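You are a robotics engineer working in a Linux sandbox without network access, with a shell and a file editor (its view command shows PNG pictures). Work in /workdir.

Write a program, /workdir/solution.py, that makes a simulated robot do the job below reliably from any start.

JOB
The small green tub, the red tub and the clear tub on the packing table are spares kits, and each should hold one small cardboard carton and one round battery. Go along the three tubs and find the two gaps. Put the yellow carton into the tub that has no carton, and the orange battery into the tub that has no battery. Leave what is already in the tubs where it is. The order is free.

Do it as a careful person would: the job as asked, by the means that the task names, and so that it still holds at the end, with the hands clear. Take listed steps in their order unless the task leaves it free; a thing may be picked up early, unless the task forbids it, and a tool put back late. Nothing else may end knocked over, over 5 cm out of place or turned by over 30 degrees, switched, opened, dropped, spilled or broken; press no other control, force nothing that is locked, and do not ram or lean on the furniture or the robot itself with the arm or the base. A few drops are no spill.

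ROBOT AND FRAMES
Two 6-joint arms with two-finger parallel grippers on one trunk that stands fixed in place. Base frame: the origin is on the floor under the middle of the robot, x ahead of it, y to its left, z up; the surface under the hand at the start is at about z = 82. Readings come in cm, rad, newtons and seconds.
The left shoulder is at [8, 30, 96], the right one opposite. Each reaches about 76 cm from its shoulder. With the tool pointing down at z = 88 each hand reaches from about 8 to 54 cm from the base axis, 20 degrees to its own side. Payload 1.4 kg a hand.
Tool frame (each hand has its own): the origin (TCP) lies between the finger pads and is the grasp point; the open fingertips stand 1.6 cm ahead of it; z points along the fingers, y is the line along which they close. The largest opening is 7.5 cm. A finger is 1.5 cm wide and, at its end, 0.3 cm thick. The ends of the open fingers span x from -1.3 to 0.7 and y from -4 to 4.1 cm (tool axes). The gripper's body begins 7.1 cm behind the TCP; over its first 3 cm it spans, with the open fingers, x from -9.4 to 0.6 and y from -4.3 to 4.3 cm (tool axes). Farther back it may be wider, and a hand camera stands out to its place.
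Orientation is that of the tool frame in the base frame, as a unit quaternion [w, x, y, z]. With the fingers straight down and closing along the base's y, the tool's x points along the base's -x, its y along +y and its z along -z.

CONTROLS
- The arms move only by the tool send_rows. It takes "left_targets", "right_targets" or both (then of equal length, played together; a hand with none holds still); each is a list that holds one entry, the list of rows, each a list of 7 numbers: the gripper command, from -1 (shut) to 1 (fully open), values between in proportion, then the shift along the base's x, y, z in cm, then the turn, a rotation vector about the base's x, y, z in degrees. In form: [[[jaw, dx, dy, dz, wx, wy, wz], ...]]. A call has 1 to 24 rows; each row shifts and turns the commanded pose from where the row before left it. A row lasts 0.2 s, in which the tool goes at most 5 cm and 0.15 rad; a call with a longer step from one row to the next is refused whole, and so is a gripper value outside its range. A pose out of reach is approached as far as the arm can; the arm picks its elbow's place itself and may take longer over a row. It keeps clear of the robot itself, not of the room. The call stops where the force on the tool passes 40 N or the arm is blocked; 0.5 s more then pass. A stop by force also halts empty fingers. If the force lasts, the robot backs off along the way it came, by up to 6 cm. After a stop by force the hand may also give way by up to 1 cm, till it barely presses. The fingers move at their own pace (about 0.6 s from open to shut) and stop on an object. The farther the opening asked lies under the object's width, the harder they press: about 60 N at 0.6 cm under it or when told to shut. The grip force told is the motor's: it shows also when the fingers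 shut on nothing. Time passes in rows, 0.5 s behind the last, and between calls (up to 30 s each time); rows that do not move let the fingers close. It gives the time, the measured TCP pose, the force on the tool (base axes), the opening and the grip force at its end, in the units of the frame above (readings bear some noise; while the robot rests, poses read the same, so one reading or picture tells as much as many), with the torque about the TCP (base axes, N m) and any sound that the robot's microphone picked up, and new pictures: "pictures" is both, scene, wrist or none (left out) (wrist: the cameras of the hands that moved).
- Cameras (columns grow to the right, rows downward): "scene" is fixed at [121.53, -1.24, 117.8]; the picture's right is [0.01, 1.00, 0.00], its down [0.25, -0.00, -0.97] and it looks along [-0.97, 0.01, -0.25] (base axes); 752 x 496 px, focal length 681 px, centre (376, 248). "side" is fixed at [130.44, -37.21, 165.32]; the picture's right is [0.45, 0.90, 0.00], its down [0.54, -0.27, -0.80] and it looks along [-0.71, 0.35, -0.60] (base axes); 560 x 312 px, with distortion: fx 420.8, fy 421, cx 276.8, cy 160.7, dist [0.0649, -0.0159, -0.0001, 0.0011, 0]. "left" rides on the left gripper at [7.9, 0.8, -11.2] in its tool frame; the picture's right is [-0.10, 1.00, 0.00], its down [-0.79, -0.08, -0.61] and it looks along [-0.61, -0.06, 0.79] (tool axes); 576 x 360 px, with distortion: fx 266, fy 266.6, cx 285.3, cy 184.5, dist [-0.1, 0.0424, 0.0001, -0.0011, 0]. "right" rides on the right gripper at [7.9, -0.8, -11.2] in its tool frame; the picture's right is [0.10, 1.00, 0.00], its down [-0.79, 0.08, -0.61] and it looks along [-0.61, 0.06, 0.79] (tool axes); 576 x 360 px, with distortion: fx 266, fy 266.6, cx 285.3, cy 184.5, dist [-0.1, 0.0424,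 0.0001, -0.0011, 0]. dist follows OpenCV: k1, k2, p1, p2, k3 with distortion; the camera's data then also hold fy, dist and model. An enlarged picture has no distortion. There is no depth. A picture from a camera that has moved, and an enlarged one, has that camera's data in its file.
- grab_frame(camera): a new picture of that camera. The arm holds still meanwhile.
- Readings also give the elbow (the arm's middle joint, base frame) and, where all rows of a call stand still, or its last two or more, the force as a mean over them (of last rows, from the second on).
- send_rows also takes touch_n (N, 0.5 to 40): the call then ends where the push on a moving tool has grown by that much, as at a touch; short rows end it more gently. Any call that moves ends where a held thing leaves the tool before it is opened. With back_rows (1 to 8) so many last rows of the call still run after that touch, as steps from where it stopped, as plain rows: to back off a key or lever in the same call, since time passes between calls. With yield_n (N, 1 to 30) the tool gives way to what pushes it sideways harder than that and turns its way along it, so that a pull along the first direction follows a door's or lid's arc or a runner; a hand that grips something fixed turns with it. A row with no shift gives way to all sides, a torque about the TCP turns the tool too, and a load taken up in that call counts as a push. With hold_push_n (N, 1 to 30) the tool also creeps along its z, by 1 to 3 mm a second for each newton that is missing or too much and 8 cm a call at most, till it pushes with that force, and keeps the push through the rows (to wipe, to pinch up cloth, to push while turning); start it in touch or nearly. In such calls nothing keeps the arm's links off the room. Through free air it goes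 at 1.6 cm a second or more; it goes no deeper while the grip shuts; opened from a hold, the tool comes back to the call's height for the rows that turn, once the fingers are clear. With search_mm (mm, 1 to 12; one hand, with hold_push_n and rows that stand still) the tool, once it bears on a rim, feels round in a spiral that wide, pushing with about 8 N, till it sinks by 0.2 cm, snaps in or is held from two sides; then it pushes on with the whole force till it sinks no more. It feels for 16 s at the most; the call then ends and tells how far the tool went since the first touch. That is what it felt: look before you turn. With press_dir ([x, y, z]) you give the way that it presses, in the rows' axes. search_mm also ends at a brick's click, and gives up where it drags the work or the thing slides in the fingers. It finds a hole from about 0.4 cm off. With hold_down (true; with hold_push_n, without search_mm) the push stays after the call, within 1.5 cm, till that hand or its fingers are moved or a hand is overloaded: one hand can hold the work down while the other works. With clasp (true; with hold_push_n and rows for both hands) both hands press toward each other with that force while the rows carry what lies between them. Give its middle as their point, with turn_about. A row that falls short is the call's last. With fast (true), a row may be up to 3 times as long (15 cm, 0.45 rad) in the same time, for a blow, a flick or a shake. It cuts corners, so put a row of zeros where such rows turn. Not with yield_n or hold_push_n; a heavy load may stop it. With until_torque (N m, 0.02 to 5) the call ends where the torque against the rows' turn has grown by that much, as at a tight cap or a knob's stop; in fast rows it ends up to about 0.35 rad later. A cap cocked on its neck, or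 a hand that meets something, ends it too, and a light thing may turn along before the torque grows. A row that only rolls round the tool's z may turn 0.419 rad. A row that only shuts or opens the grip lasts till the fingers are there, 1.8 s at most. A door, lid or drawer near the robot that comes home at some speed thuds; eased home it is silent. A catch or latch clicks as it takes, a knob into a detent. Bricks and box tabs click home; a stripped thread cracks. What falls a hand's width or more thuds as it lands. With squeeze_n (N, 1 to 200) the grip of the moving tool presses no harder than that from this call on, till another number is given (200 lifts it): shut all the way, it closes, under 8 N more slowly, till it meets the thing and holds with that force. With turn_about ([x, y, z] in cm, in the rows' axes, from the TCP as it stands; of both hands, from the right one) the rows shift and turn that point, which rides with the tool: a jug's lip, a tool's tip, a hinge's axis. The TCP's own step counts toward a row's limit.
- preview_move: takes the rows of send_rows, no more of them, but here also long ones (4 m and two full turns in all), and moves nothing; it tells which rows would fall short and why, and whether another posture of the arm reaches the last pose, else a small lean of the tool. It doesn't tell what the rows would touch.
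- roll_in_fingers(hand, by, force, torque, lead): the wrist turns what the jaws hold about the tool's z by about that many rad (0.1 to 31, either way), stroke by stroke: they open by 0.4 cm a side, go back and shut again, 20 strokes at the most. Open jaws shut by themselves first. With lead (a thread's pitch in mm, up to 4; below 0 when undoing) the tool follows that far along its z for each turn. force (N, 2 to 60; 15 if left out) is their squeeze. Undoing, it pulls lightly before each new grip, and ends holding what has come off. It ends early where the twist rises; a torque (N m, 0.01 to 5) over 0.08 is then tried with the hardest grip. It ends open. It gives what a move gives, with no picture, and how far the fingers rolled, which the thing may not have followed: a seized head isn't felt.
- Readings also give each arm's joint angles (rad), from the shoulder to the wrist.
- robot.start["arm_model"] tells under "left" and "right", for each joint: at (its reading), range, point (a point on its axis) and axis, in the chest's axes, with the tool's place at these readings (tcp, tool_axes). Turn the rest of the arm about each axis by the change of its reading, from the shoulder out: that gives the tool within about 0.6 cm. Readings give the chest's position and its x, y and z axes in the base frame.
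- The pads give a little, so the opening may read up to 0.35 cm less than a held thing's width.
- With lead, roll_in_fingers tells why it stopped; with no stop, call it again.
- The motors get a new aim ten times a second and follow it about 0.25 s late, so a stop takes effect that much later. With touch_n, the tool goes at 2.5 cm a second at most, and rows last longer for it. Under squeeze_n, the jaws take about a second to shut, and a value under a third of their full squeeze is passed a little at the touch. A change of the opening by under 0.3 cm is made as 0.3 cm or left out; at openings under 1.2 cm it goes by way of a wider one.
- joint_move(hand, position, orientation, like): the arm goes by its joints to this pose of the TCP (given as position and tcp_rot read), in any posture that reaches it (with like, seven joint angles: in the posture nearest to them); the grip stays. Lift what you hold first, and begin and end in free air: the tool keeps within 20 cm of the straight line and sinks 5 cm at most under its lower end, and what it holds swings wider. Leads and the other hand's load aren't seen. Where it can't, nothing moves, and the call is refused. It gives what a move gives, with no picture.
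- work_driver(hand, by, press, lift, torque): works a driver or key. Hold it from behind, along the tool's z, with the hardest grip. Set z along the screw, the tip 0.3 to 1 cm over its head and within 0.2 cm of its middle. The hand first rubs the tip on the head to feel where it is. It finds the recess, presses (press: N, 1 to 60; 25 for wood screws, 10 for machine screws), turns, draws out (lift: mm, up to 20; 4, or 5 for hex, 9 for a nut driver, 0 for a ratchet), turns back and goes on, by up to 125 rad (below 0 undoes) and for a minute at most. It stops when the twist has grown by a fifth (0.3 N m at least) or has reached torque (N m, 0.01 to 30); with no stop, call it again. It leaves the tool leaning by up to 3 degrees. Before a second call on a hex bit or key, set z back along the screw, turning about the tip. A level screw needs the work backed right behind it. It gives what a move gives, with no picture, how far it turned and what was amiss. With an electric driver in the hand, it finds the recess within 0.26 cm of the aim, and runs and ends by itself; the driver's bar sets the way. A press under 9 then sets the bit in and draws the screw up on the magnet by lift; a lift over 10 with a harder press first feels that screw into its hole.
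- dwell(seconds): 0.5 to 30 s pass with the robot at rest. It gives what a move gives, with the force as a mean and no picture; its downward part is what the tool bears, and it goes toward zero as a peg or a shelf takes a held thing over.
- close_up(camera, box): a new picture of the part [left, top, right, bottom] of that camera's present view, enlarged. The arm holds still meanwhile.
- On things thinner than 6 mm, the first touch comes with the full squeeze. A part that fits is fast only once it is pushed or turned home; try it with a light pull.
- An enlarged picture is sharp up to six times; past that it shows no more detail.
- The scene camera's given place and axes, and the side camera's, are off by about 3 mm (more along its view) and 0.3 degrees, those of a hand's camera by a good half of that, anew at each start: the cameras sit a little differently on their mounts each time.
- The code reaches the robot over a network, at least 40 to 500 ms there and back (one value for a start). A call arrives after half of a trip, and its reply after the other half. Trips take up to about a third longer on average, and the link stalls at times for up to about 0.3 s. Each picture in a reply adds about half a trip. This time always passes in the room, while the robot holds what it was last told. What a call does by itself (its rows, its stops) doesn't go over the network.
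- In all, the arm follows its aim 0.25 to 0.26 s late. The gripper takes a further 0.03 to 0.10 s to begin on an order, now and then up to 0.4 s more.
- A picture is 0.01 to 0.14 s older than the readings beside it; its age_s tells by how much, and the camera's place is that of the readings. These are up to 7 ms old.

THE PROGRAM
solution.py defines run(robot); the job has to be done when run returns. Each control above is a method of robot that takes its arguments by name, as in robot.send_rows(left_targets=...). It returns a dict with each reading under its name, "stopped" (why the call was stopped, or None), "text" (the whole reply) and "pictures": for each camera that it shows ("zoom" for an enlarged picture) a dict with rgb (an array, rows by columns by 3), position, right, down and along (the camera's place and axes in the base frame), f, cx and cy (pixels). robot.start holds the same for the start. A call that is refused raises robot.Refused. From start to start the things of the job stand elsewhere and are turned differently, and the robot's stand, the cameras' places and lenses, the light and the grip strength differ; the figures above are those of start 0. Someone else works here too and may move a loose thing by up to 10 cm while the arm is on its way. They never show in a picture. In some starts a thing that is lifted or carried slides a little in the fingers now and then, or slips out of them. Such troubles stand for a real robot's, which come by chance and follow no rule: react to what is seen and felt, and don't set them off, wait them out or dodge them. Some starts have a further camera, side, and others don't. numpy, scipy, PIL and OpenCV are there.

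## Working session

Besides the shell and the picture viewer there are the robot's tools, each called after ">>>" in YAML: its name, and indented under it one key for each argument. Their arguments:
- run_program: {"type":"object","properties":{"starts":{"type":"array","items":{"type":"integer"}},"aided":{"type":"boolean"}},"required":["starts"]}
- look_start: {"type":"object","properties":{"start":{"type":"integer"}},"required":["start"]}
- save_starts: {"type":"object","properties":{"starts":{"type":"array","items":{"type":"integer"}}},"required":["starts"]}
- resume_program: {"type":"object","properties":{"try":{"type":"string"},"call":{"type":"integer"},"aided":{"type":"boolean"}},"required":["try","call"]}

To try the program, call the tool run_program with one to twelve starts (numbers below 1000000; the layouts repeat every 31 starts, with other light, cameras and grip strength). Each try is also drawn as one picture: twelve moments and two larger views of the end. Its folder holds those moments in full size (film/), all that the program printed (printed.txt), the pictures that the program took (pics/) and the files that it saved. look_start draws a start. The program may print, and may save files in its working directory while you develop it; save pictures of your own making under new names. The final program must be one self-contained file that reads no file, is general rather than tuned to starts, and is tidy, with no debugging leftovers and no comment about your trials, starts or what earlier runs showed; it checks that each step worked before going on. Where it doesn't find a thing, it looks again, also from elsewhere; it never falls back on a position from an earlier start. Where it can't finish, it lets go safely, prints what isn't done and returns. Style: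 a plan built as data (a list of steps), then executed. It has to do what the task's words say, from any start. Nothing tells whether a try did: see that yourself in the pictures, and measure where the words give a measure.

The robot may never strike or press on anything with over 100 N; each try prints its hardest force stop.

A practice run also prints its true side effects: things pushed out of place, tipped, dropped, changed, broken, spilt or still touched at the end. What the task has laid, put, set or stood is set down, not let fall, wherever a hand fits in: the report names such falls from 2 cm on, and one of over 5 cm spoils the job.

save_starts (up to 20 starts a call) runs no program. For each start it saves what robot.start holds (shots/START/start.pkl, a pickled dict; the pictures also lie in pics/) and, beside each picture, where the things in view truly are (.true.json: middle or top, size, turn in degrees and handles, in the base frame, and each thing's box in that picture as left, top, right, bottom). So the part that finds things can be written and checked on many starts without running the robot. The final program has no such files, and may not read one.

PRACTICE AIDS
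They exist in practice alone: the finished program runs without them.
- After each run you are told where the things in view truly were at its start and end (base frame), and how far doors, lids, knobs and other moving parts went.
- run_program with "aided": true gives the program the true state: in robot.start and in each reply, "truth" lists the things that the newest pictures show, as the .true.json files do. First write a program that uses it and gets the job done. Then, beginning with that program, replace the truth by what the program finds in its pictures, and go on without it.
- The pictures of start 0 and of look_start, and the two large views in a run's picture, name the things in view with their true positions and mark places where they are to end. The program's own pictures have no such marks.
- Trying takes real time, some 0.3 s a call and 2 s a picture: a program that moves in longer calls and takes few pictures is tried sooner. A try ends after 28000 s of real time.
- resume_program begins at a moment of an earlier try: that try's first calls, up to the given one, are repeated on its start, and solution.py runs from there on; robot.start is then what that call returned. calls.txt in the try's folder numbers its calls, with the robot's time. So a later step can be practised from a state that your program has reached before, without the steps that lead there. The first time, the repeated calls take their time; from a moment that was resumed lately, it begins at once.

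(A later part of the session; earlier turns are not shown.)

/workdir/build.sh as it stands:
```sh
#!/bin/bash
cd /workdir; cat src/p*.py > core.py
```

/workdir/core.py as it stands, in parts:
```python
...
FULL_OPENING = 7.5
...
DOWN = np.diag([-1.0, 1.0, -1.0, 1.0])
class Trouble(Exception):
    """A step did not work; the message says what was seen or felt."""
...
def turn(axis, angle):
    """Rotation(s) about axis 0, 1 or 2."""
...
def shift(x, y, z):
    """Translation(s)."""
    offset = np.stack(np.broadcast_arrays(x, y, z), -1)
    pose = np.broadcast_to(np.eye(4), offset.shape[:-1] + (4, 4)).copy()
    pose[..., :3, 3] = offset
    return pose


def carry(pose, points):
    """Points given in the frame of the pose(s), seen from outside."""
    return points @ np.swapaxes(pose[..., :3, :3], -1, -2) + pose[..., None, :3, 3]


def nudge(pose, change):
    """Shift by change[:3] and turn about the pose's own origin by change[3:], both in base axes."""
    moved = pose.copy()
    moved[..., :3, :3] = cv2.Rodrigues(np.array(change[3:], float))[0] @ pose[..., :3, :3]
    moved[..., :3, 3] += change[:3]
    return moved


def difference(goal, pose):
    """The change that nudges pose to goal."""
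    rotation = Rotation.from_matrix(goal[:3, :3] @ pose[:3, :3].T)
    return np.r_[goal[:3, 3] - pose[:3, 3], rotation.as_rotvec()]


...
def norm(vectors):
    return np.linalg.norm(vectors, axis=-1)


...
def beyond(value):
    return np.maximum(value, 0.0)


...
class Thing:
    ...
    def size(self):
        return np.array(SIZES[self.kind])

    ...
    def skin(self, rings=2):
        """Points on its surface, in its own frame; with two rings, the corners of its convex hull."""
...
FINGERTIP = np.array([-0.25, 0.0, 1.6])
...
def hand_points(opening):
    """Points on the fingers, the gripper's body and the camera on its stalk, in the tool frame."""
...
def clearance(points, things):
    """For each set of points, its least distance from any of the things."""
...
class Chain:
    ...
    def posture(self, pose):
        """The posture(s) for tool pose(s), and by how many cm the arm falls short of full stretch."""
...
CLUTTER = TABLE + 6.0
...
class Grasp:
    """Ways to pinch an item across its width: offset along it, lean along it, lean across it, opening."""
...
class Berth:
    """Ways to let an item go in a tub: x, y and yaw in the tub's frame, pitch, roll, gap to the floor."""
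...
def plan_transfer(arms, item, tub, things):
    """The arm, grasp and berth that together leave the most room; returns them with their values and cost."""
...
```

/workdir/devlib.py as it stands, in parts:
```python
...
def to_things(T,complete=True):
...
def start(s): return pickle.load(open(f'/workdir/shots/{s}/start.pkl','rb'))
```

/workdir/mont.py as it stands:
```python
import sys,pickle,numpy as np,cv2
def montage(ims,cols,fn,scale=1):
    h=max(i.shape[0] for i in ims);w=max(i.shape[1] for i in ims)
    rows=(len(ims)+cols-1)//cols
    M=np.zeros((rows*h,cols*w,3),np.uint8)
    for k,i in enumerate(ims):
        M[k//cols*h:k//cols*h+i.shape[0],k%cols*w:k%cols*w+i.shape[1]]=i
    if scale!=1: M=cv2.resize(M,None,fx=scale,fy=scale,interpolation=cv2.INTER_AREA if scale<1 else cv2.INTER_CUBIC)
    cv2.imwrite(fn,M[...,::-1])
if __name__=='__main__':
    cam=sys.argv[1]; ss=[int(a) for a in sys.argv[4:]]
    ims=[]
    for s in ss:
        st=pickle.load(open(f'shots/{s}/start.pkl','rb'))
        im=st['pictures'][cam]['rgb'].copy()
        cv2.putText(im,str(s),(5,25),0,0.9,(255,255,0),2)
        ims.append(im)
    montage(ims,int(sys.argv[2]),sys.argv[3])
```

```bash
cd /workdir; cat $(ls -d runs/* | tail -1)/printed.txt | sed 's/"left joints allow[^"]*"//' | cut -c1-330
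```

```text
None t 1.4 cmd [39.71 30.33 96.58] err [-0.17 -0.03 -0.69] [0.12 1.15 0.  ] stretch 7.96 8.13 F [-1.5, 0.5, -3.7] []
None t 5.2 cmd [55. 12. 96.] err [-0.34  0.28  0.19] [0.23 0.22 0.25] stretch 5.85 6.00 F [-6.0, 3.0, -1.5] []
None t 9.1 cmd [64. 10. 96.] err [-0.27  0.03  0.4 ] [-0.13 -0.05  0.39] stretch 3.23 3.34 F [-12.9, 3.8, -3.0] []
[1, 0, 0] None t 10.2 cmd [65. 10. 96.] err [-0.15 -0.15  0.55] [-0.18 -0.68  0.4 ] stretch 2.36 2.51 F [-9.7, 2.5, -2.8] []
[1, 0, 0] None t 11.2 cmd [66. 10. 96.] err [-0.12 -0.21  0.54] [-0.18 -0.68  0.4 ] stretch 1.49 1.61 F [-13.6, 4.8, -3.7] []
[0.5, 0, 0] None t 12.2 cmd [66.5 10.  96. ] err [-0.08 -0.19  0.57] [-0.18 -0.68  0.4 ] stretch 1.05 1.13 F [-8.7, 1.7, -3.0] []
[0.5, 0, 0] None t 13.3 cmd [67. 10. 96.] err [-0.07 -0.26  0.61] [-0.12 -0.7   0.55] stretch 0.62 0.65 F [-14.7, 4.9, -3.7] []
[0.5, 0, 0] None t 14.4 cmd [67.5 10.  96. ] err [-0.08 -0.22  0.62] [-0.15 -0.8   0.55] stretch 0.18 0.27 F [-11.9, 2.8, -0.8] []
[0.5, 0, 0] None t 15.4 cmd [68. 10. 96.] err [-0.3  -0.17  0.6 ] [-0.21 -0.83  0.38] stretch -0.26 0.07 F [-4.2, 1.3, 0.6] ['left hand out of reach, approached as far as the arm can: row 2 (row 2: the arm is stretched; short by 0.3 cm and 0.0 rad)', ]
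[1, 0, 0] None t 16.2 cmd [69. 10. 96.] err [-1.28 -0.18  0.52] [-0.15 -0.8   0.55] stretch -1.15 0.06 F [-2.7, 0.3, -0.7] ['left hand out of reach, approached as far as the arm can: row 1 (row 1: the arm is stretched; short by 0.4 cm and 0.0 rad)', ]
[-3, 0, 0] None t 17.2 cmd [66. 10. 96.] err [-1.01  0.29 -0.45] [0.29 0.23 0.19] stretch 1.49 2.50 F [9.9, -1.8, 2.3] []
[0, 0, -2] None t 18.2 cmd [66. 10. 94.] err [-1.23  0.24 -0.9 ] [0.51 0.93 0.12] stretch 2.23 3.28 F [6.8, -2.4, 0.1] []
[0, 0, -2] None t 19.2 cmd [66. 10. 92.] err [-1.26  0.22 -0.69] [ 0.4   0.7  -0.05] stretch 2.89 3.99 F [7.9, -2.5, 0.3] []
[0, 0, 0.3] None t 20.3 cmd [66.  10.  92.3] err [-1.28  0.21 -1.  ] [0.35 0.7  0.06] stretch 2.80 4.01 F [-0.6, 0.1, -2.4] []
[0, 0, 0.3] None t 21.3 cmd [66.  10.  92.6] err [-1.28  0.21 -1.17] [0.35 0.7  0.06] stretch 2.70 3.97 F [-0.9, 0.4, -2.5] []
[0, 0, 0.3] None t 22.3 cmd [66.  10.  92.9] err [-1.29  0.2  -1.29] [0.48 0.82 0.13] stretch 2.60 3.85 F [-1.4, 0.4, -1.1] []
[0, 0, 0.3] None t 23.3 cmd [66.  10.  93.2] err [-1.33  0.2  -1.4 ] [ 0.46  0.95 -0.03] stretch 2.50 3.79 F [-1.1, 0.8, -1.6] []
[0, 0, -0.3] None t 24.4 cmd [66.  10.  92.9] err [-1.3   0.21 -1.05] [0.48 0.82 0.13] stretch 2.60 3.79 F [10.5, -3.3, 1.0] []
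[0, 0, -0.3] None t 25.5 cmd [66.  10.  92.6] err [-1.26  0.19 -0.83] [0.45 0.68 0.1 ] stretch 2.70 3.83 F [6.7, -1.6, 1.2] []
[0, 0, -0.3] None t 26.5 cmd [66.  10.  92.3] err [-1.26  0.17 -0.73] [ 0.4   0.7  -0.05] stretch 2.80 3.89 F [12.2, -3.3, 0.9] []
[0, 0.3, 0] None t 27.5 cmd [66.  10.3 92.3] err [-1.3   0.03 -0.9 ] [0.44 0.83 0.23] stretch 2.89 3.97 F [6.9, -2.2, -0.5] []
[0, 0.3, 0] None t 28.5 cmd [66.  10.6 92.3] err [-1.35 -0.04 -1.06] [0.46 0.93 0.22] stretch 2.98 4.10 F [5.8, -2.1, 0.4] []
[0, 0.3, 0] None t 29.6 cmd [66.  10.9 92.3] err [-1.43 -0.05 -1.04] [0.45 1.08 0.35] stretch 3.07 4.19 F [-1.6, 0.2, -1.8] []
[0, -0.3, 0] None t 30.6 cmd [66.  10.6 92.3] err [-1.46  0.14 -1.  ] [0.55 1.05 0.39] stretch 2.98 4.17 F [-2.7, -1.1, -2.0] []
[0, -0.3, 0] None t 31.6 cmd [66.  10.3 92.3] err [-1.52  0.27 -0.98] [0.46 0.93 0.22] stretch 2.89 4.23 F [-1.9, 1.3, -0.8] []
[0, -0.3, 0] None t 32.6 cmd [66.  10.  92.3] err [-1.28  0.37 -0.44] [0.19 0.26 0.15] stretch 2.80 4.07 F [-1.2, 1.9, -0.5] []
[0, 0, 0] None t 33.6 cmd [66.  10.  92.3] err [-1.28  0.37 -0.44] [0.19 0.26 0.15] stretch 2.80 4.07 F [-1.9, 1.4, -0.2] []
[-0.3, 0, 0] None t 34.7 cmd [65.7 10.  92.3] err [-1.23  0.24 -0.85] [ 0.4   0.7  -0.05] stretch 3.06 4.19 F [6.3, -2.1, 0.1] []
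[-0.3, 0, 0] None t 35.7 cmd [65.4 10.  92.3] err [-1.28  0.28 -1.07] [ 0.53  1.05 -0.13] stretch 3.33 4.44 F [7.1, -1.6, 1.2] []
[-0.3, 0, 0] None t 36.7 cmd [65.1 10.  92.3] err [-1.24  0.22 -0.97] [ 0.5   0.9  -0.15] stretch 3.60 4.68 F [8.8, -2.2, -0.1] []
[0.3, 0, 0] None t 37.7 cmd [65.4 10.  92.3] err [-1.34  0.16 -0.58] [ 0.34  0.45 -0.06] stretch 3.33 4.55 F [-3.1, 1.3, -1.0] []
[0.3, 0, 0] None t 38.8 cmd [65.7 10.  92.3] err [-1.27  0.06  0.22] [ 0.   -0.52 -0.19] stretch 3.06 4.34 F [-6.5, 2.3, -0.7] []
touch
None t 43.4 cmd [46. 26. 88.] err [-1.23 -0.04 -0.58] [ 0.23  0.46 -0.46] stretch 6.13 7.29 F [-2.3, -0.6, -1.9] []
None t 44.8 cmd [46. 26. 85.] err [-1.02 -0.06  0.56] [-0.   -0.8  -0.46] stretch 7.09 8.19 F [-0.1, -0.9, 1.2] []
None t 45.8 cmd [46.  26.  84.6] err [-0.95 -0.09  0.47] [-0.   -0.8  -0.46] stretch 7.21 8.27 F [-0.2, -0.6, 1.1] []
None t 46.8 cmd [46.  26.  84.2] err [-1.01 -0.06  0.5 ] [ 0.11 -0.8  -0.46] stretch 7.32 8.43 F [0.0, 1.1, 1.3] []
None t 47.8 cmd [46.  26.  83.8] err [-0.99 -0.07  0.54] [-0.   -0.8  -0.46] stretch 7.43 8.52 F [-0.4, -0.2, 1.0] []
None t 48.9 cmd [46.  26.  83.4] err [-0.99 -0.03  0.45] [ 0.11 -0.69 -0.34] stretch 7.54 8.62 F [-2.6, -0.3, 3.1] []
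None t 49.9 cmd [46. 26. 83.] err [-0.99 -0.06  0.51] [ 0.11 -0.69 -0.34] stretch 7.64 8.71 F [-1.3, 0.2, 1.5] []
None t 50.9 cmd [46.  26.  82.6] err [-0.95 -0.06  0.48] [ 0.11 -0.8  -0.34] stretch 7.74 8.83 F [0.5, -0.6, 2.2] []
None t 51.9 cmd [46.  26.  82.2] err [-0.99  0.    0.53] [ 0.11 -0.8  -0.34] stretch 7.83 8.96 F [0.1, -0.4, 1.1] []
None t 52.9 cmd [46.  26.  81.8] err [-0.99 -0.07  0.48] [ 0.11 -0.69 -0.34] stretch 7.92 9.02 F [-0.6, -0.5, 2.1] []
None t 54.3 cmd [46.  26.  85.8] err [-1.58 -0.02 -0.81] [ 0.23  1.03 -0.34] stretch 6.85 8.20 F [0.3, -0.7, -2.2] []
stopped in row 2 (left hand): the force on the tool changed by as much as was asked; the commanded pose now lies on the row's line, as far along as the tool got t 55.4 cmd [46.  26.  81.8] err [-1.54 -0.03  3.11] [ 0.23  1.03 -0.46] stretch 7.92 8.19 F [-0.7, 0.6, 0.0] [, "stopped in row 2 (left hand): the force on the tool chan
None t 56.4 cmd [46.  26.  81.8] err [-1.54 -0.03  3.11] [ 0.23  1.03 -0.34] stretch 7.92 8.19 F [0.4, -0.2, -0.1] []
None t 57.8 cmd [46.  26.  84.8] err [-1.82 -0.04  2.45] [ 0.34  1.95 -0.46] stretch 7.15 7.36 F [0.0, 0.4, -2.2] []
```

```bash
cd /workdir/src; cat > p4_arm.py <<'E'
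# ---------------------------------------------------------------- moving an arm

SQUEEZE = 20


class Arm(Chain):
    """One arm. Goals are true poses; `error` is how the true tool lies off its reading, as last seen."""

    def __init__(self, robot, side):
        super().__init__(robot.start["arm_model"][side], np.array(robot.start["chest position"]))
        self.robot, self.side = robot, side
        self.error = np.zeros(6)
        self.note(robot.start)
        self.command, self.jaw = self.reading, FULL_OPENING
        self.item, self.held = None, None

    def note(self, reply):
        w, x, y, z = reply[f"{self.side}_tcp_rot"]
        self.reading = shift(*reply[f"{self.side}_position"])
        self.reading[:3, :3] = Rotation.from_quat([x, y, z, w]).as_matrix()
        self.opening = reply[f"{self.side}_opening"]

    @property
    def tool(self):
        return nudge(self.reading, self.error)

    def slack(self, pose):
        return super().slack(nudge(pose, -self.error))

    def within_reach(self, pose):
        """The pose in motor terms, drawn toward the shoulder as far as it has to be."""
        inward = (self.root - pose[:3, 3])[:2] / norm((self.root - pose[:3, 3])[:2])
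        drawn = shift(*np.outer(inward, np.arange(0, 12, 0.1)), 0) @ pose
        slack = super().slack(drawn)
        return drawn[np.argmax(slack >= min(0.25, slack.max()))]

    def send(self, poses, pace, **options):
        """Command the poses in turn, in rows of at most `pace` cm."""
        rows = []
        for pose in poses:
            change = difference(pose, self.command)
            count = int(max(norm(change[:3]) / pace, norm(change[3:]) / 0.12)) + 1
            rows += [[2 * self.jaw / FULL_OPENING - 1, *change[:3] / count, *np.degrees(change[3:]) / count]] * count
            self.command = pose
        for first in range(0, len(rows), 24):
            reply = self.robot.send_rows(**{f"{self.side}_targets": [rows[first:first + 24]]}, **options)
            self.note(reply)
            if reply["stopped"]:
                self.command = self.reading
                raise Trouble(reply["stopped"])

    def slide(self, goal, pace=0.8):
        """Go straight to the goal, keeping the lead that the soft joints need."""
        change = difference(nudge(goal, -self.error), self.reading)
        self.send([self.within_reach(nudge(self.command, change))], pace)

    def travel(self, goal, things):
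        """Go to the goal by the joints, as low as the things and the unknown clutter allow."""
        goal = self.within_reach(nudge(goal, -self.error))
        ends = self.posture(np.array([self.command, goal]))[0]
        count = int(max(norm(difference(goal, self.command)[:3]) / 2.5, np.abs(ends[1] - ends[0]).max() / 0.12)) + 2
        level = self.pose(np.linspace(*ends, count))
        level[:, 2, 3] = np.linspace(self.command[2, 3], goal[2, 3], count)
        shape = hand_points(self.jaw)
        if self.item:
            shape = np.r_[shape, carry(self.held, self.item.skin(6))]
        for height in np.arange(CLUTTER - 1, CLUTTER + 12):
            path = shift(0, 0, beyond(height - level[:, 2, 3])) @ level
            points = carry(nudge(path, self.error), shape)
            if points[..., 2].min() > CLUTTER - 0.3 and clearance(points, things).min() > 1.8:
                break
        self.send([self.within_reach(pose) for pose in path] + [goal], 3.0)

    def set_jaw(self, opening, rows=3):
        self.jaw = float(np.clip(opening, 0, FULL_OPENING))
        self.send([self.command] * rows, 1.0, squeeze_n=SQUEEZE)

    def viewpoint(self, target, distance=22.0):
        """A tool pose from which the hand's camera sees the target ahead of the fingertips, as steeply as can be."""
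        azimuth = np.arctan2(*(target - self.root)[1::-1])
        tilt = np.radians(np.arange(0, 60, 2.0))
        poses = shift(*target) @ turn(2, azimuth) @ turn(1, -tilt) @ DOWN @ shift(-2.0, 0, -distance + 4)
        return poses[np.argmax(self.slack(poses) > 1.5)]


E
cd /workdir; ./build.sh
cat > aided.py <<'E'
import sys; sys.path.insert(0,'/workdir')
import numpy as np, pickle, os, time
import core as C, devlib as D
np.set_printoptions(precision=2,suppress=True,linewidth=200)
def run(robot):
    arms=[C.Arm(robot,s) for s in('left','right')]; L,R=arms
    W=D.to_things(robot.start['truth']); log=[]
    def snap(a,tag,cam=None):
        r=robot.grab_frame(camera=cam or a.side)
        W.update(D.to_things(r['truth'],False))
        log.append(dict(tag=tag,side=a.side,pic=r['pictures'][cam or a.side],reading=a.reading,opening=a.opening,W=pickle.loads(pickle.dumps(W)),held=a.held,item=a.item and a.item.kind,other=[(b.reading,b.opening) for b in arms]))
    def oth(k): return [v for n,v in W.items() if n!=k]
    def park(a):
        a.travel(C.shift(30,36*np.sign(a.root[1]),96)@C.DOWN,oth(''))
    for c in('scene','side'):
        if c in robot.start['pictures']: log.append(dict(tag='start_'+c,side=None,pic=robot.start['pictures'][c],W=pickle.loads(pickle.dumps(W)),other=[(b.reading,b.opening) for b in arms]))
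    try:
      for a,pts in((L,[(46,14),(62,20)]),(R,[(46,-8),(62,-3)])):
        a.jaw=0
        for p in pts:
            a.travel(a.viewpoint(np.r_[p,C.TABLE]),oth('')); snap(a,'survey')
        park(a)
      for k,tub in(('carton','green'),('battery','red')):
        c,a,g,gv,bv=C.plan_transfer(arms,W[k],W[tub],oth(k))
        tool,held=g.poses(gv); a.jaw=gv[3]
        print(k,a.side,c,gv,bv)
        a.travel(C.shift(0,0,C.HOVER+1)@tool,oth('')); a.slide(C.shift(0,0,C.HOVER)@tool); snap(a,'pick_hover')
        moved=C.norm(W[k].place-g.item.place)
        if moved>.3:
            print('MOVED',moved,robot.dwell(seconds=.5)['clock'])
            c,a2,g,gv,bv=C.plan_transfer([a],W[k],W[tub],oth(k));tool,held=g.poses(gv); a.jaw=gv[3]
            a.travel(C.shift(0,0,C.HOVER+1)@tool,oth('')); a.slide(C.shift(0,0,C.HOVER)@tool); snap(a,'pick_hover')
        for h in(2.5,1,0,0):
            a.slide(C.shift(0,0,h)@tool); print('  h',h,C.difference(a.tool,C.shift(0,0,h)@tool))
            if h==2.5: snap(a,'pick_near')
        snap(a,'pick_down')
        a.set_jaw(0,6); print('  opening',a.opening)
        a.item,a.held=W[k],held
        a.slide(C.shift(0,0,C.HOVER+1)@tool,1.5); snap(a,'lifted');print('  opening',a.opening)
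        b=C.Berth(W[k],W[tub]); rel,_=b.poses(bv); T=rel@np.linalg.inv(held)
        a.travel(C.shift(0,0,C.HOVER+1)@T,oth(k)); a.slide(C.shift(0,0,C.HOVER)@T); snap(a,'place_hover');print('  opening',a.opening)
        for h in(2.5,1,0,0):
            a.slide(C.shift(0,0,h)@T); print('  h',h,C.difference(a.tool,C.shift(0,0,h)@T))
            if h==2.5: snap(a,'place_near')
        snap(a,'place_down')
        a.set_jaw(W[k].size[1]+C.RELEASE_GAP,4); a.item=a.held=None
        a.slide(C.shift(0,0,C.HOVER+1)@T,1.0); snap(a,'released'); a.jaw=0
        a.travel(a.viewpoint(W[tub].place),oth('')); snap(a,'check')
        park(a)
      snap(a,'end_scene','scene')
    except C.Trouble as e: print('TROUBLE',e)
    pickle.dump(log,open('log.pkl','wb'))
E
cp aided.py solution.py
```

```text
(no output)
```

>>> run_program:
  starts: [0,22]
  aided: true

```text
start 0: the program ran to its end; ended at 85 s after 52 calls; force stops 0; side effects: none; picture: runs/005_start0/film.png
truly, at the start (base frame, cm): valve carton middle [50.7, -4.9, 83.4], turned 104.0 degrees; finished badge tub middle [61.0, -3.0, 83.7], turned 90.0 degrees; rechargeable cell middle [47.7, 12.9, 82.7], turned -116.0 degrees; weak valve tub middle [61.0, 15.0, 84.0], turned 90.0 degrees; postal scale tare button middle [48.7, -34.5, 85.6], slid to -0.0 (shut 0.0, open 0.2); postal scale on button middle [48.7, -19.5, 85.6], slid to -0.0 (shut 0.0, open 0.2); rechargeable cell middle [54.6, 30.0, 83.1], turned 90.0 degrees; postal scale middle [58.0, -27.0, 83.7], turned -90.0 degrees; food box middle [59.0, 30.0, 85.0], turned -180.0 degrees; scale pan middle [61.5, -27.0, 86.6], slid to -0.0 (shut -0.2, open 0.8); valve carton middle [61.5, 30.0, 83.8], turned 90.0 degrees; valve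 carton middle [58.5, 15.0, 83.8], turned 90.0 degrees; packed mailer middle [51.0, -52.0, 83.5], turned -86.0 degrees; stationery drawer middle [57.2, -48.7, 69.8], slid to 0.0 (shut 0.0, open 33.6); mailer drawer middle [57.2, 10.0, 69.8], slid to 0.0 (shut 0.0, open 33.6); cd case middle [67.5, -52.0, 85.6], turned -93.0 degrees
truly, at the end (base frame, cm): valve carton middle [60.8, -5.3, 83.8], turned 91.0 degrees; finished badge tub middle [61.0, -3.0, 83.7], turned 90.0 degrees; rechargeable cell middle [46.8, 13.0, 82.7], turned -116.0 degrees; weak valve tub middle [61.0, 15.0, 84.0], turned 90.0 degrees; valve carton middle [58.5, 15.0, 83.8], turned 90.0 degrees; rechargeable cell middle [54.6, 30.0, 83.1], turned 90.0 degrees; rechargeable cell middle [61.0, 0.0, 83.1], turned 90.0 degrees; mailer drawer middle [57.2, 10.0, 69.8], slid to 0.0 (shut 0.0, open 33.6); food box middle [59.0, 30.0, 85.0], turned -180.0 degrees; postal scale tare button middle [48.7, -34.5, 85.6], slid to -0.0 (shut 0.0, open 0.2); valve carton middle [61.5, 30.0, 83.8], turned 90.0 degrees; postal scale on button middle [48.7, -19.5, 85.6], slid to -0.0 (shut 0.0, open 0.2); packed mailer middle [51.0, -52.0, 83.5], turned -86.0 degrees; postal scale middle [58.0, -27.0, 83.7], turned -90.0 degrees; scale pan middle [61.5, -27.0, 86.6], slid to -0.0 (shut -0.2, open 0.8); upper die middle [74.5, 37.0, 93.9], slid to 5.5 (shut -0.2, open 5.7)
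truly, parts that move: postal scale tare button slides from 0 (shut) to 2 (open) mm: -0 at the start, -0 to -0 on the way, -0 at the end; postal scale on button slides from 0 (shut) to 2 (open) mm: -0 at the start, -0 to -0 on the way, -0 at the end; scale pan slides from -2 (shut) to 8 (open) mm: -0 at the start, -0 to -0 on the way, -0 at the end; stationery drawer slides from 0 (shut) to 336 (open) mm: 0 at the start, 0 to 0 on the way, 0 at the end; mailer drawer slides from 0 (shut) to 336 (open) mm: 0 at the start, 0 to 0 on the way, 0 at the end; upper die slides from -2 (shut) to 57 (open) mm: 55 at the start, 55 to 55 on the way, 55 at the end; badge press lever turns from 55 (shut) to 0 (open) degrees: 55 at the start, 55 to 55 on the way, 55 at the end; sealer arm turns from 14 (shut) to 0 (open) degrees: 14 at the start, 14 to 14 on the way, 14 at the end
carton right 1.2443123843866717 [-0.44  0.56 -0.03  4.47] [-2.39  0.01 -1.56 -0.01  0.08  0.2 ]
MOVED 5.900847396772772 29.7
  h 2.5 [ 0.2   0.28  0.23  0.   -0.   -0.  ]
  h 1 [-0.01  0.08 -0.1   0.01 -0.    0.  ]
  h 0 [-0.07  0.14  0.08  0.    0.    0.  ]
  h 0 [-0.03  0.03 -0.02 -0.    0.    0.  ]
  opening 2.74
  opening 2.74
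  opening 2.74
  h 2.5 [ 0.14  0.1   0.2   0.   -0.   -0.  ]
  h 1 [-0.29 -0.1  -1.16 -0.01  0.01 -0.  ]
  h 0 [ 0.12  0.03  0.06  0.   -0.   -0.  ]
  h 0 [-0.12 -0.05 -0.32  0.    0.   -0.  ]
battery left 3.167883696534106 [ 1.28  0.26 -0.13  2.42] [-2.77 -2.82  2.96 -0.33  0.19  0.23]
  h 2.5 [-0.07 -0.06  0.04 -0.    0.   -0.  ]
  h 1 [ 0.03 -0.16  0.07 -0.01  0.   -0.  ]
  h 0 [ 0.01 -0.1   0.39 -0.    0.   -0.  ]
  h 0 [-0.03 -0.1   0.31 -0.   -0.   -0.  ]
  opening 1.33
TROUBLE stopped in row 4 (left hand): the held thing left the tool; the commanded pose is now the measured one

start 22: the program ran to its end; ended at 76 s after 48 calls; force stops 0; side effects: none; picture: runs/005_start22/film.png
truly, at the start (base frame, cm): valve carton middle [55.1, -9.2, 83.4], turned 111.0 degrees; finished badge tub middle [68.8, -13.9, 83.7], turned -112.0 degrees; rechargeable cell middle [58.6, 5.9, 82.7], turned 125.0 degrees; weak valve tub middle [71.0, 5.0, 84.0], turned 90.0 degrees; postal scale on button middle [58.7, -29.5, 85.6], slid to -0.0 (shut 0.0, open 0.2); postal scale tare button middle [58.7, -44.5, 85.6], slid to -0.0 (shut 0.0, open 0.2); rechargeable cell middle [64.6, 20.0, 83.1], turned 90.0 degrees; postal scale middle [68.0, -37.0, 83.7], turned -90.0 degrees; food box middle [69.0, 20.0, 85.0], turned -180.0 degrees; rechargeable cell middle [67.7, -16.7, 83.1], turned -112.0 degrees; scale pan middle [71.5, -37.0, 86.6], slid to -0.0 (shut -0.2, open 0.8); valve carton middle [71.5, 20.0, 83.8], turned 90.0 degrees; valve carton middle [68.5, 5.0, 83.8], turned 90.0 degrees; packed mailer middle [61.0, -62.0, 83.5], turned -86.0 degrees; stationery drawer middle [67.2, -58.7, 69.8], slid to 0.0 (shut 0.0, open 33.6); badge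 drawer middle [67.2, 58.7, 69.8], slid to 0.0 (shut 0.0, open 33.6)
truly, at the end (base frame, cm): valve carton middle [69.2, -12.8, 83.8], turned 73.0 degrees; finished badge tub middle [68.8, -13.9, 83.7], turned -112.0 degrees; rechargeable cell middle [57.9, 6.2, 82.7], turned 127.0 degrees; weak valve tub middle [71.0, 5.0, 84.0], turned 90.0 degrees; valve carton middle [68.5, 5.0, 83.8], turned 90.0 degrees; rechargeable cell middle [64.6, 20.0, 83.1], turned 90.0 degrees; food box middle [69.0, 20.0, 85.0], turned -180.0 degrees; valve carton middle [71.5, 20.0, 83.8], turned 90.0 degrees; mailer drawer middle [67.2, 0.0, 69.8], slid to 0.0 (shut 0.0, open 33.6); rechargeable cell middle [67.7, -16.7, 83.1], turned -112.0 degrees; postal scale on button middle [58.7, -29.5, 85.6], slid to -0.0 (shut 0.0, open 0.2); postal scale tare button middle [58.7, -44.5, 85.6], slid to -0.0 (shut 0.0, open 0.2); upper die middle [84.5, 27.0, 93.9], slid to 5.5 (shut -0.2, open 5.7); sealer arm middle [95.5, 1.5, 93.0], turned to 14.0 degrees (shut 14.0, open 0.0); postal scale middle [68.0, -37.0, 83.7], turned -90.0 degrees; badge press middle [88.0, 27.0, 91.4], turned -90.0 degrees
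truly, parts that move: postal scale on button slides from 0 (shut) to 2 (open) mm: -0 at the start, -0 to -0 on the way, -0 at the end; postal scale tare button slides from 0 (shut) to 2 (open) mm: -0 at the start, -0 to -0 on the way, -0 at the end; scale pan slides from -2 (shut) to 8 (open) mm: -0 at the start, -0 to -0 on the way, -0 at the end; stationery drawer slides from 0 (shut) to 336 (open) mm: 0 at the start, 0 to 0 on the way, 0 at the end; badge drawer slides from 0 (shut) to 336 (open) mm: 0 at the start, 0 to 0 on the way, 0 at the end; mailer drawer slides from 0 (shut) to 336 (open) mm: 0 at the start, 0 to 0 on the way, 0 at the end; upper die slides from -2 (shut) to 57 (open) mm: 55 at the start, 55 to 55 on the way, 55 at the end; badge press lever turns from 55 (shut) to 0 (open) degrees: 55 at the start, 55 to 55 on the way, 55 at the end
carton right 1.765022872906729 [-0.64  0.6  -0.03  4.52] [-1.12  0.01  1.57  0.01  0.44  0.2 ]
  h 2.5 [ 0.42  0.27  0.49  0.   -0.01  0.  ]
  h 1 [ 0.01  0.07  0.08 -0.   -0.01  0.  ]
  h 0 [-0.07  0.03 -0.14 -0.    0.01 -0.01]
  h 0 [-0.09 -0.03 -0.31  0.    0.   -0.  ]
  opening 2.72
  opening 2.72
  opening 2.72
  h 2.5 [-0.04 -0.09 -0.62  0.    0.01 -0.  ]
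  h 1 [ 0.01 -0.12 -0.02  0.    0.   -0.  ]
  h 0 [ 0.07  0.06  0.07  0.   -0.01  0.  ]
  h 0 [-0.15  0.05 -0.32 -0.    0.   -0.  ]
battery left 16.633984174517177 [ 0.34  0.52 -0.23  2.62] [ 3.48 -3.2   3.36 -0.27 -0.15  1.05]
  h 2.5 [-0.1   0.14 -0.22  0.01  0.01  0.  ]
  h 1 [ 0.11 -0.03  0.12 -0.   -0.01  0.  ]
  h 0 [ 0.05  0.    0.53 -0.   -0.01  0.  ]
  h 0 [ 0.04  0.01  0.45  0.   -0.   -0.  ]
  opening 1.35
TROUBLE stopped in row 4 (left hand): the held thing left the tool; the commanded pose is now the measured one
```

```bash
cd /workdir; cat > showlog.py <<'E'
import sys,pickle,cv2,numpy as np
from mont import montage
log=pickle.load(open(sys.argv[1]+'/log.pkl','rb'))
ims=[]
for i,e in enumerate(log):
    if e['side'] is None: continue
    im=e['pic']['rgb'][:360,:576].copy(); cv2.putText(im,f"{i} {e['tag']}",(5,350),0,.8,(255,255,0),2); ims.append(im)
montage(ims,4,sys.argv[2],float(sys.argv[3]) if len(sys.argv)>3 else 0.7)
E
python3 showlog.py runs/005_start0 v/a.png;python3 showlog.py runs/005_start22 v/b.png
```

```text
(no output)
```

View /workdir/v/a.png

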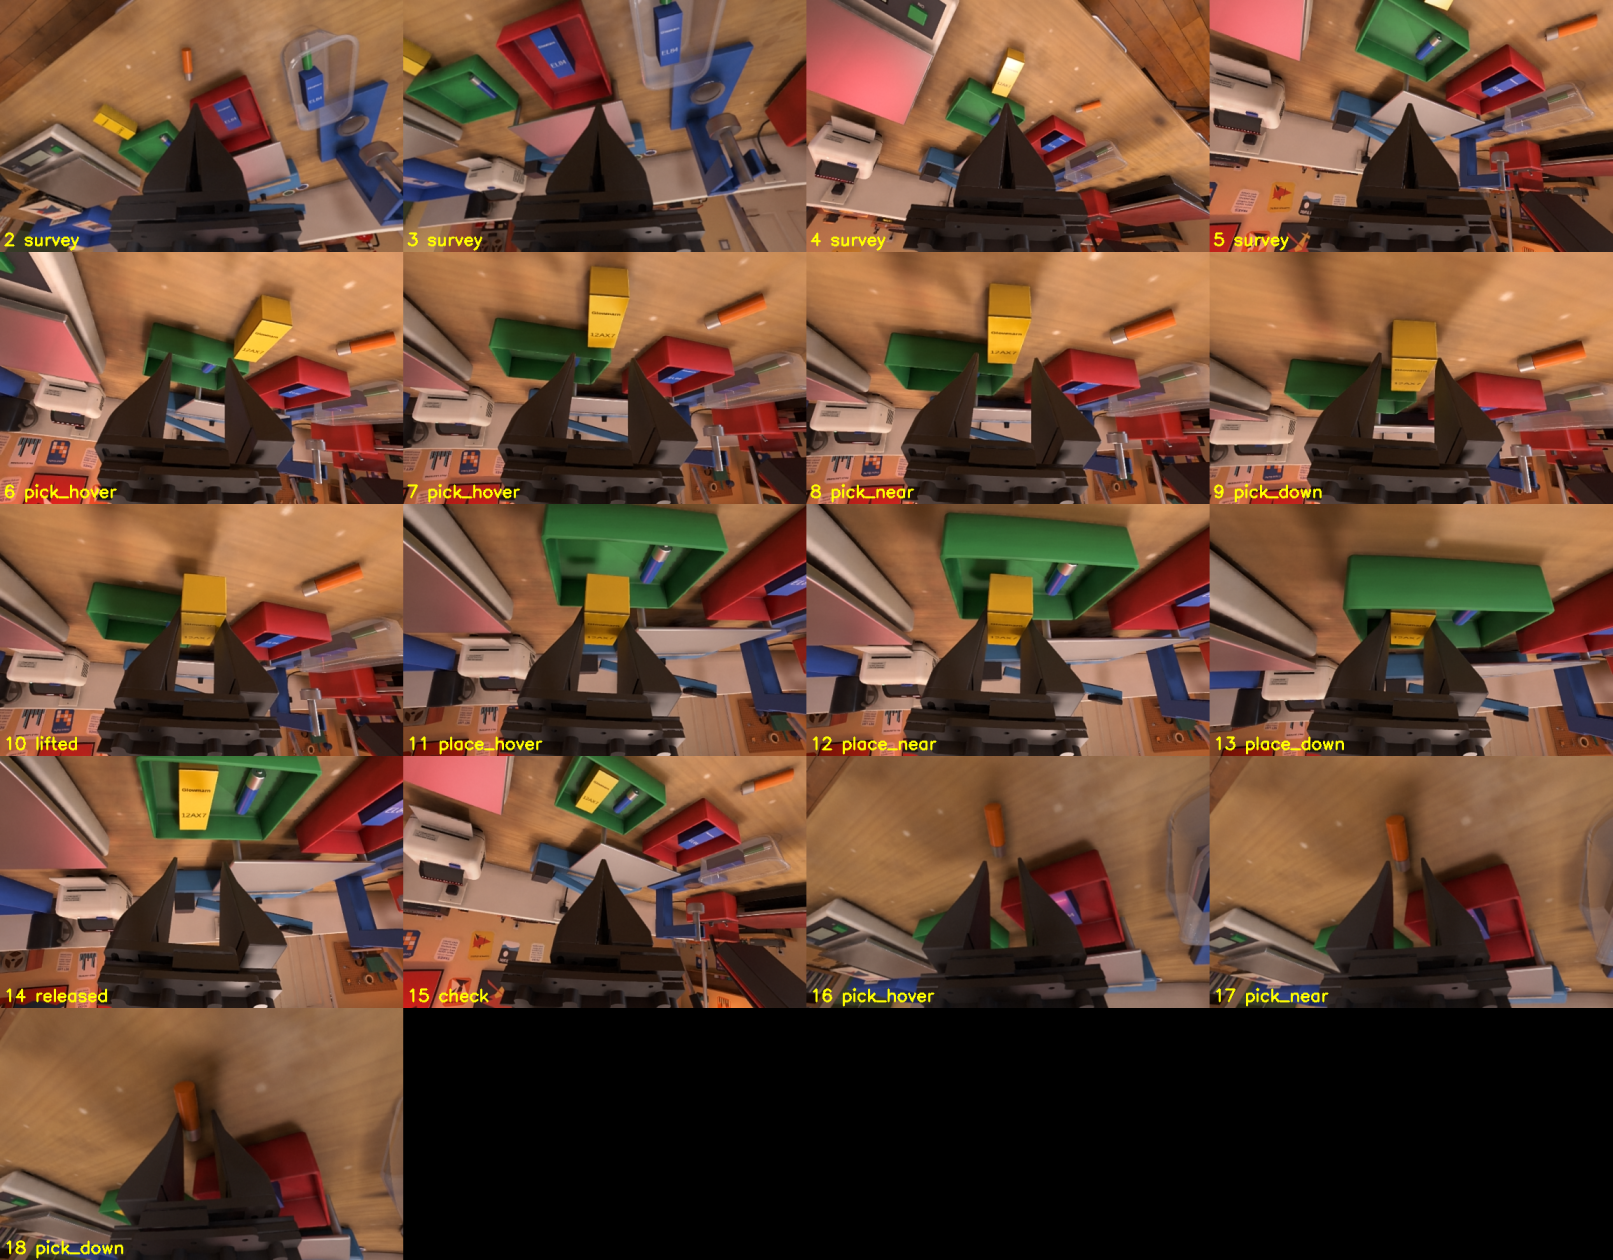

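View /workdir/v/b.png

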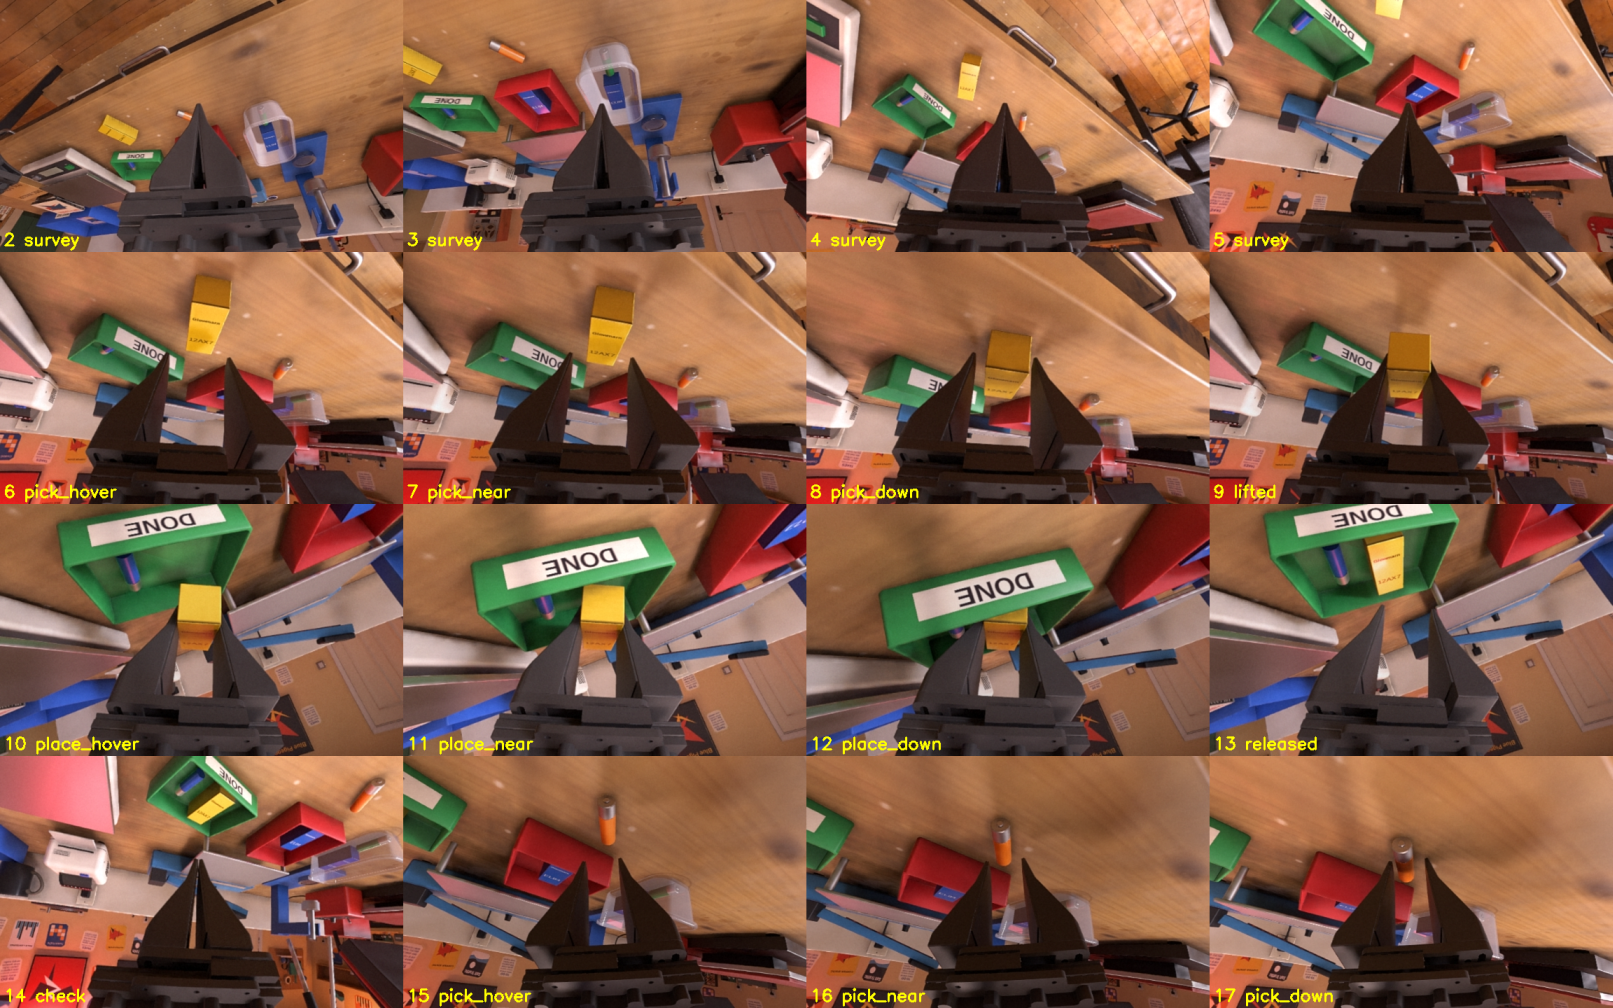

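```bash
cd /workdir; cat > solution.py <<'E'
import sys; sys.path.insert(0,'/workdir')
import numpy as np, pickle, os, time
import core as C, devlib as D
np.set_printoptions(precision=2,suppress=True,linewidth=200)
def run(robot):
    a=C.Arm(robot,'left')
    W=D.to_things(robot.start['truth']); log=[]
    def snap(a,tag,cam=None):
        r=robot.grab_frame(camera=cam or a.side)
        W.update(D.to_things(r['truth'],False))
        log.append(dict(tag=tag,side=a.side,pic=r['pictures'][cam or a.side],reading=a.reading,opening=a.opening,W=pickle.loads(pickle.dumps(W)),held=a.held,item=a.item and a.item.kind))
        return [t for t in r['truth'] if 'cell' in t['name'] and C.norm(np.array(t['centre'])-a.tool[:3,3])<9]
    k='battery'
    a.jaw=3.4
    for along,lean,side,up,sq in [(0,0,0,0,20),(0,0,0,.25,20),(0,0,0,.5,20),(0,.3,0,0,20),(0,.55,0,0,20),(1.3,.3,0,0,20),(0,.3,.2,0,20),(0,.3,.2,0,60),(-1.3,.3,0,0,20),(0,0,0,0,60)]:
      try:
        C.SQUEEZE=sq
        gs=[C.Grasp(W[k],f) for f in(0,1)]; gv=np.array([along,lean,side,3.4])
        g=min(gs,key=lambda g:abs(a.posture(g.poses(gv)[0])[0][5]))
        tool,held=g.poses(gv); a.jaw=3.4
        a.travel(C.shift(0,0,C.HOVER+1)@tool,[]); a.slide(C.shift(0,0,2.5)@tool); a.slide(C.shift(0,0,1.2)@tool)
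        hs=[]
        for h in(.6,.2,-.2,-.6):
            a.slide(C.shift(0,0,h)@tool); hs.append(a.tool[2,3]-tool[2,3])
            if hs[-1]-h>.3: break
        if up:
            floor=hs[-1]; a.send([C.shift(0,0,3)@a.command],1); 
            for h in(1.5,.8,up): a.slide(C.shift(0,0,floor+h)@tool)
        snap(a,'down'); z=a.tool[2,3]-tool[2,3]
        a.set_jaw(0,6); o=a.opening
        print((along,lean,side,up,sq),'stall',np.array(hs),'z %.2f -> %.2f'%(z,a.tool[2,3]-tool[2,3]),'open',o,end=' ')
        a.send([C.shift(0,0,5)@a.command],1.5); t=snap(a,'up'); print('up',a.opening,[(u['centre'],u['tilt']) for u in t], 'tip',C.carry(a.tool,C.FINGERTIP[None])[0])
        a.slide(C.shift(0,0,z+.3)@tool); 
      except C.Trouble as e: print('TROUBLE',e)
      a.set_jaw(3.4,4); a.send([C.shift(0,0,5)@a.command],1.5); snap(a,'after')
    pickle.dump(log,open('log.pkl','wb'))
E
```

```text
(no output)
```

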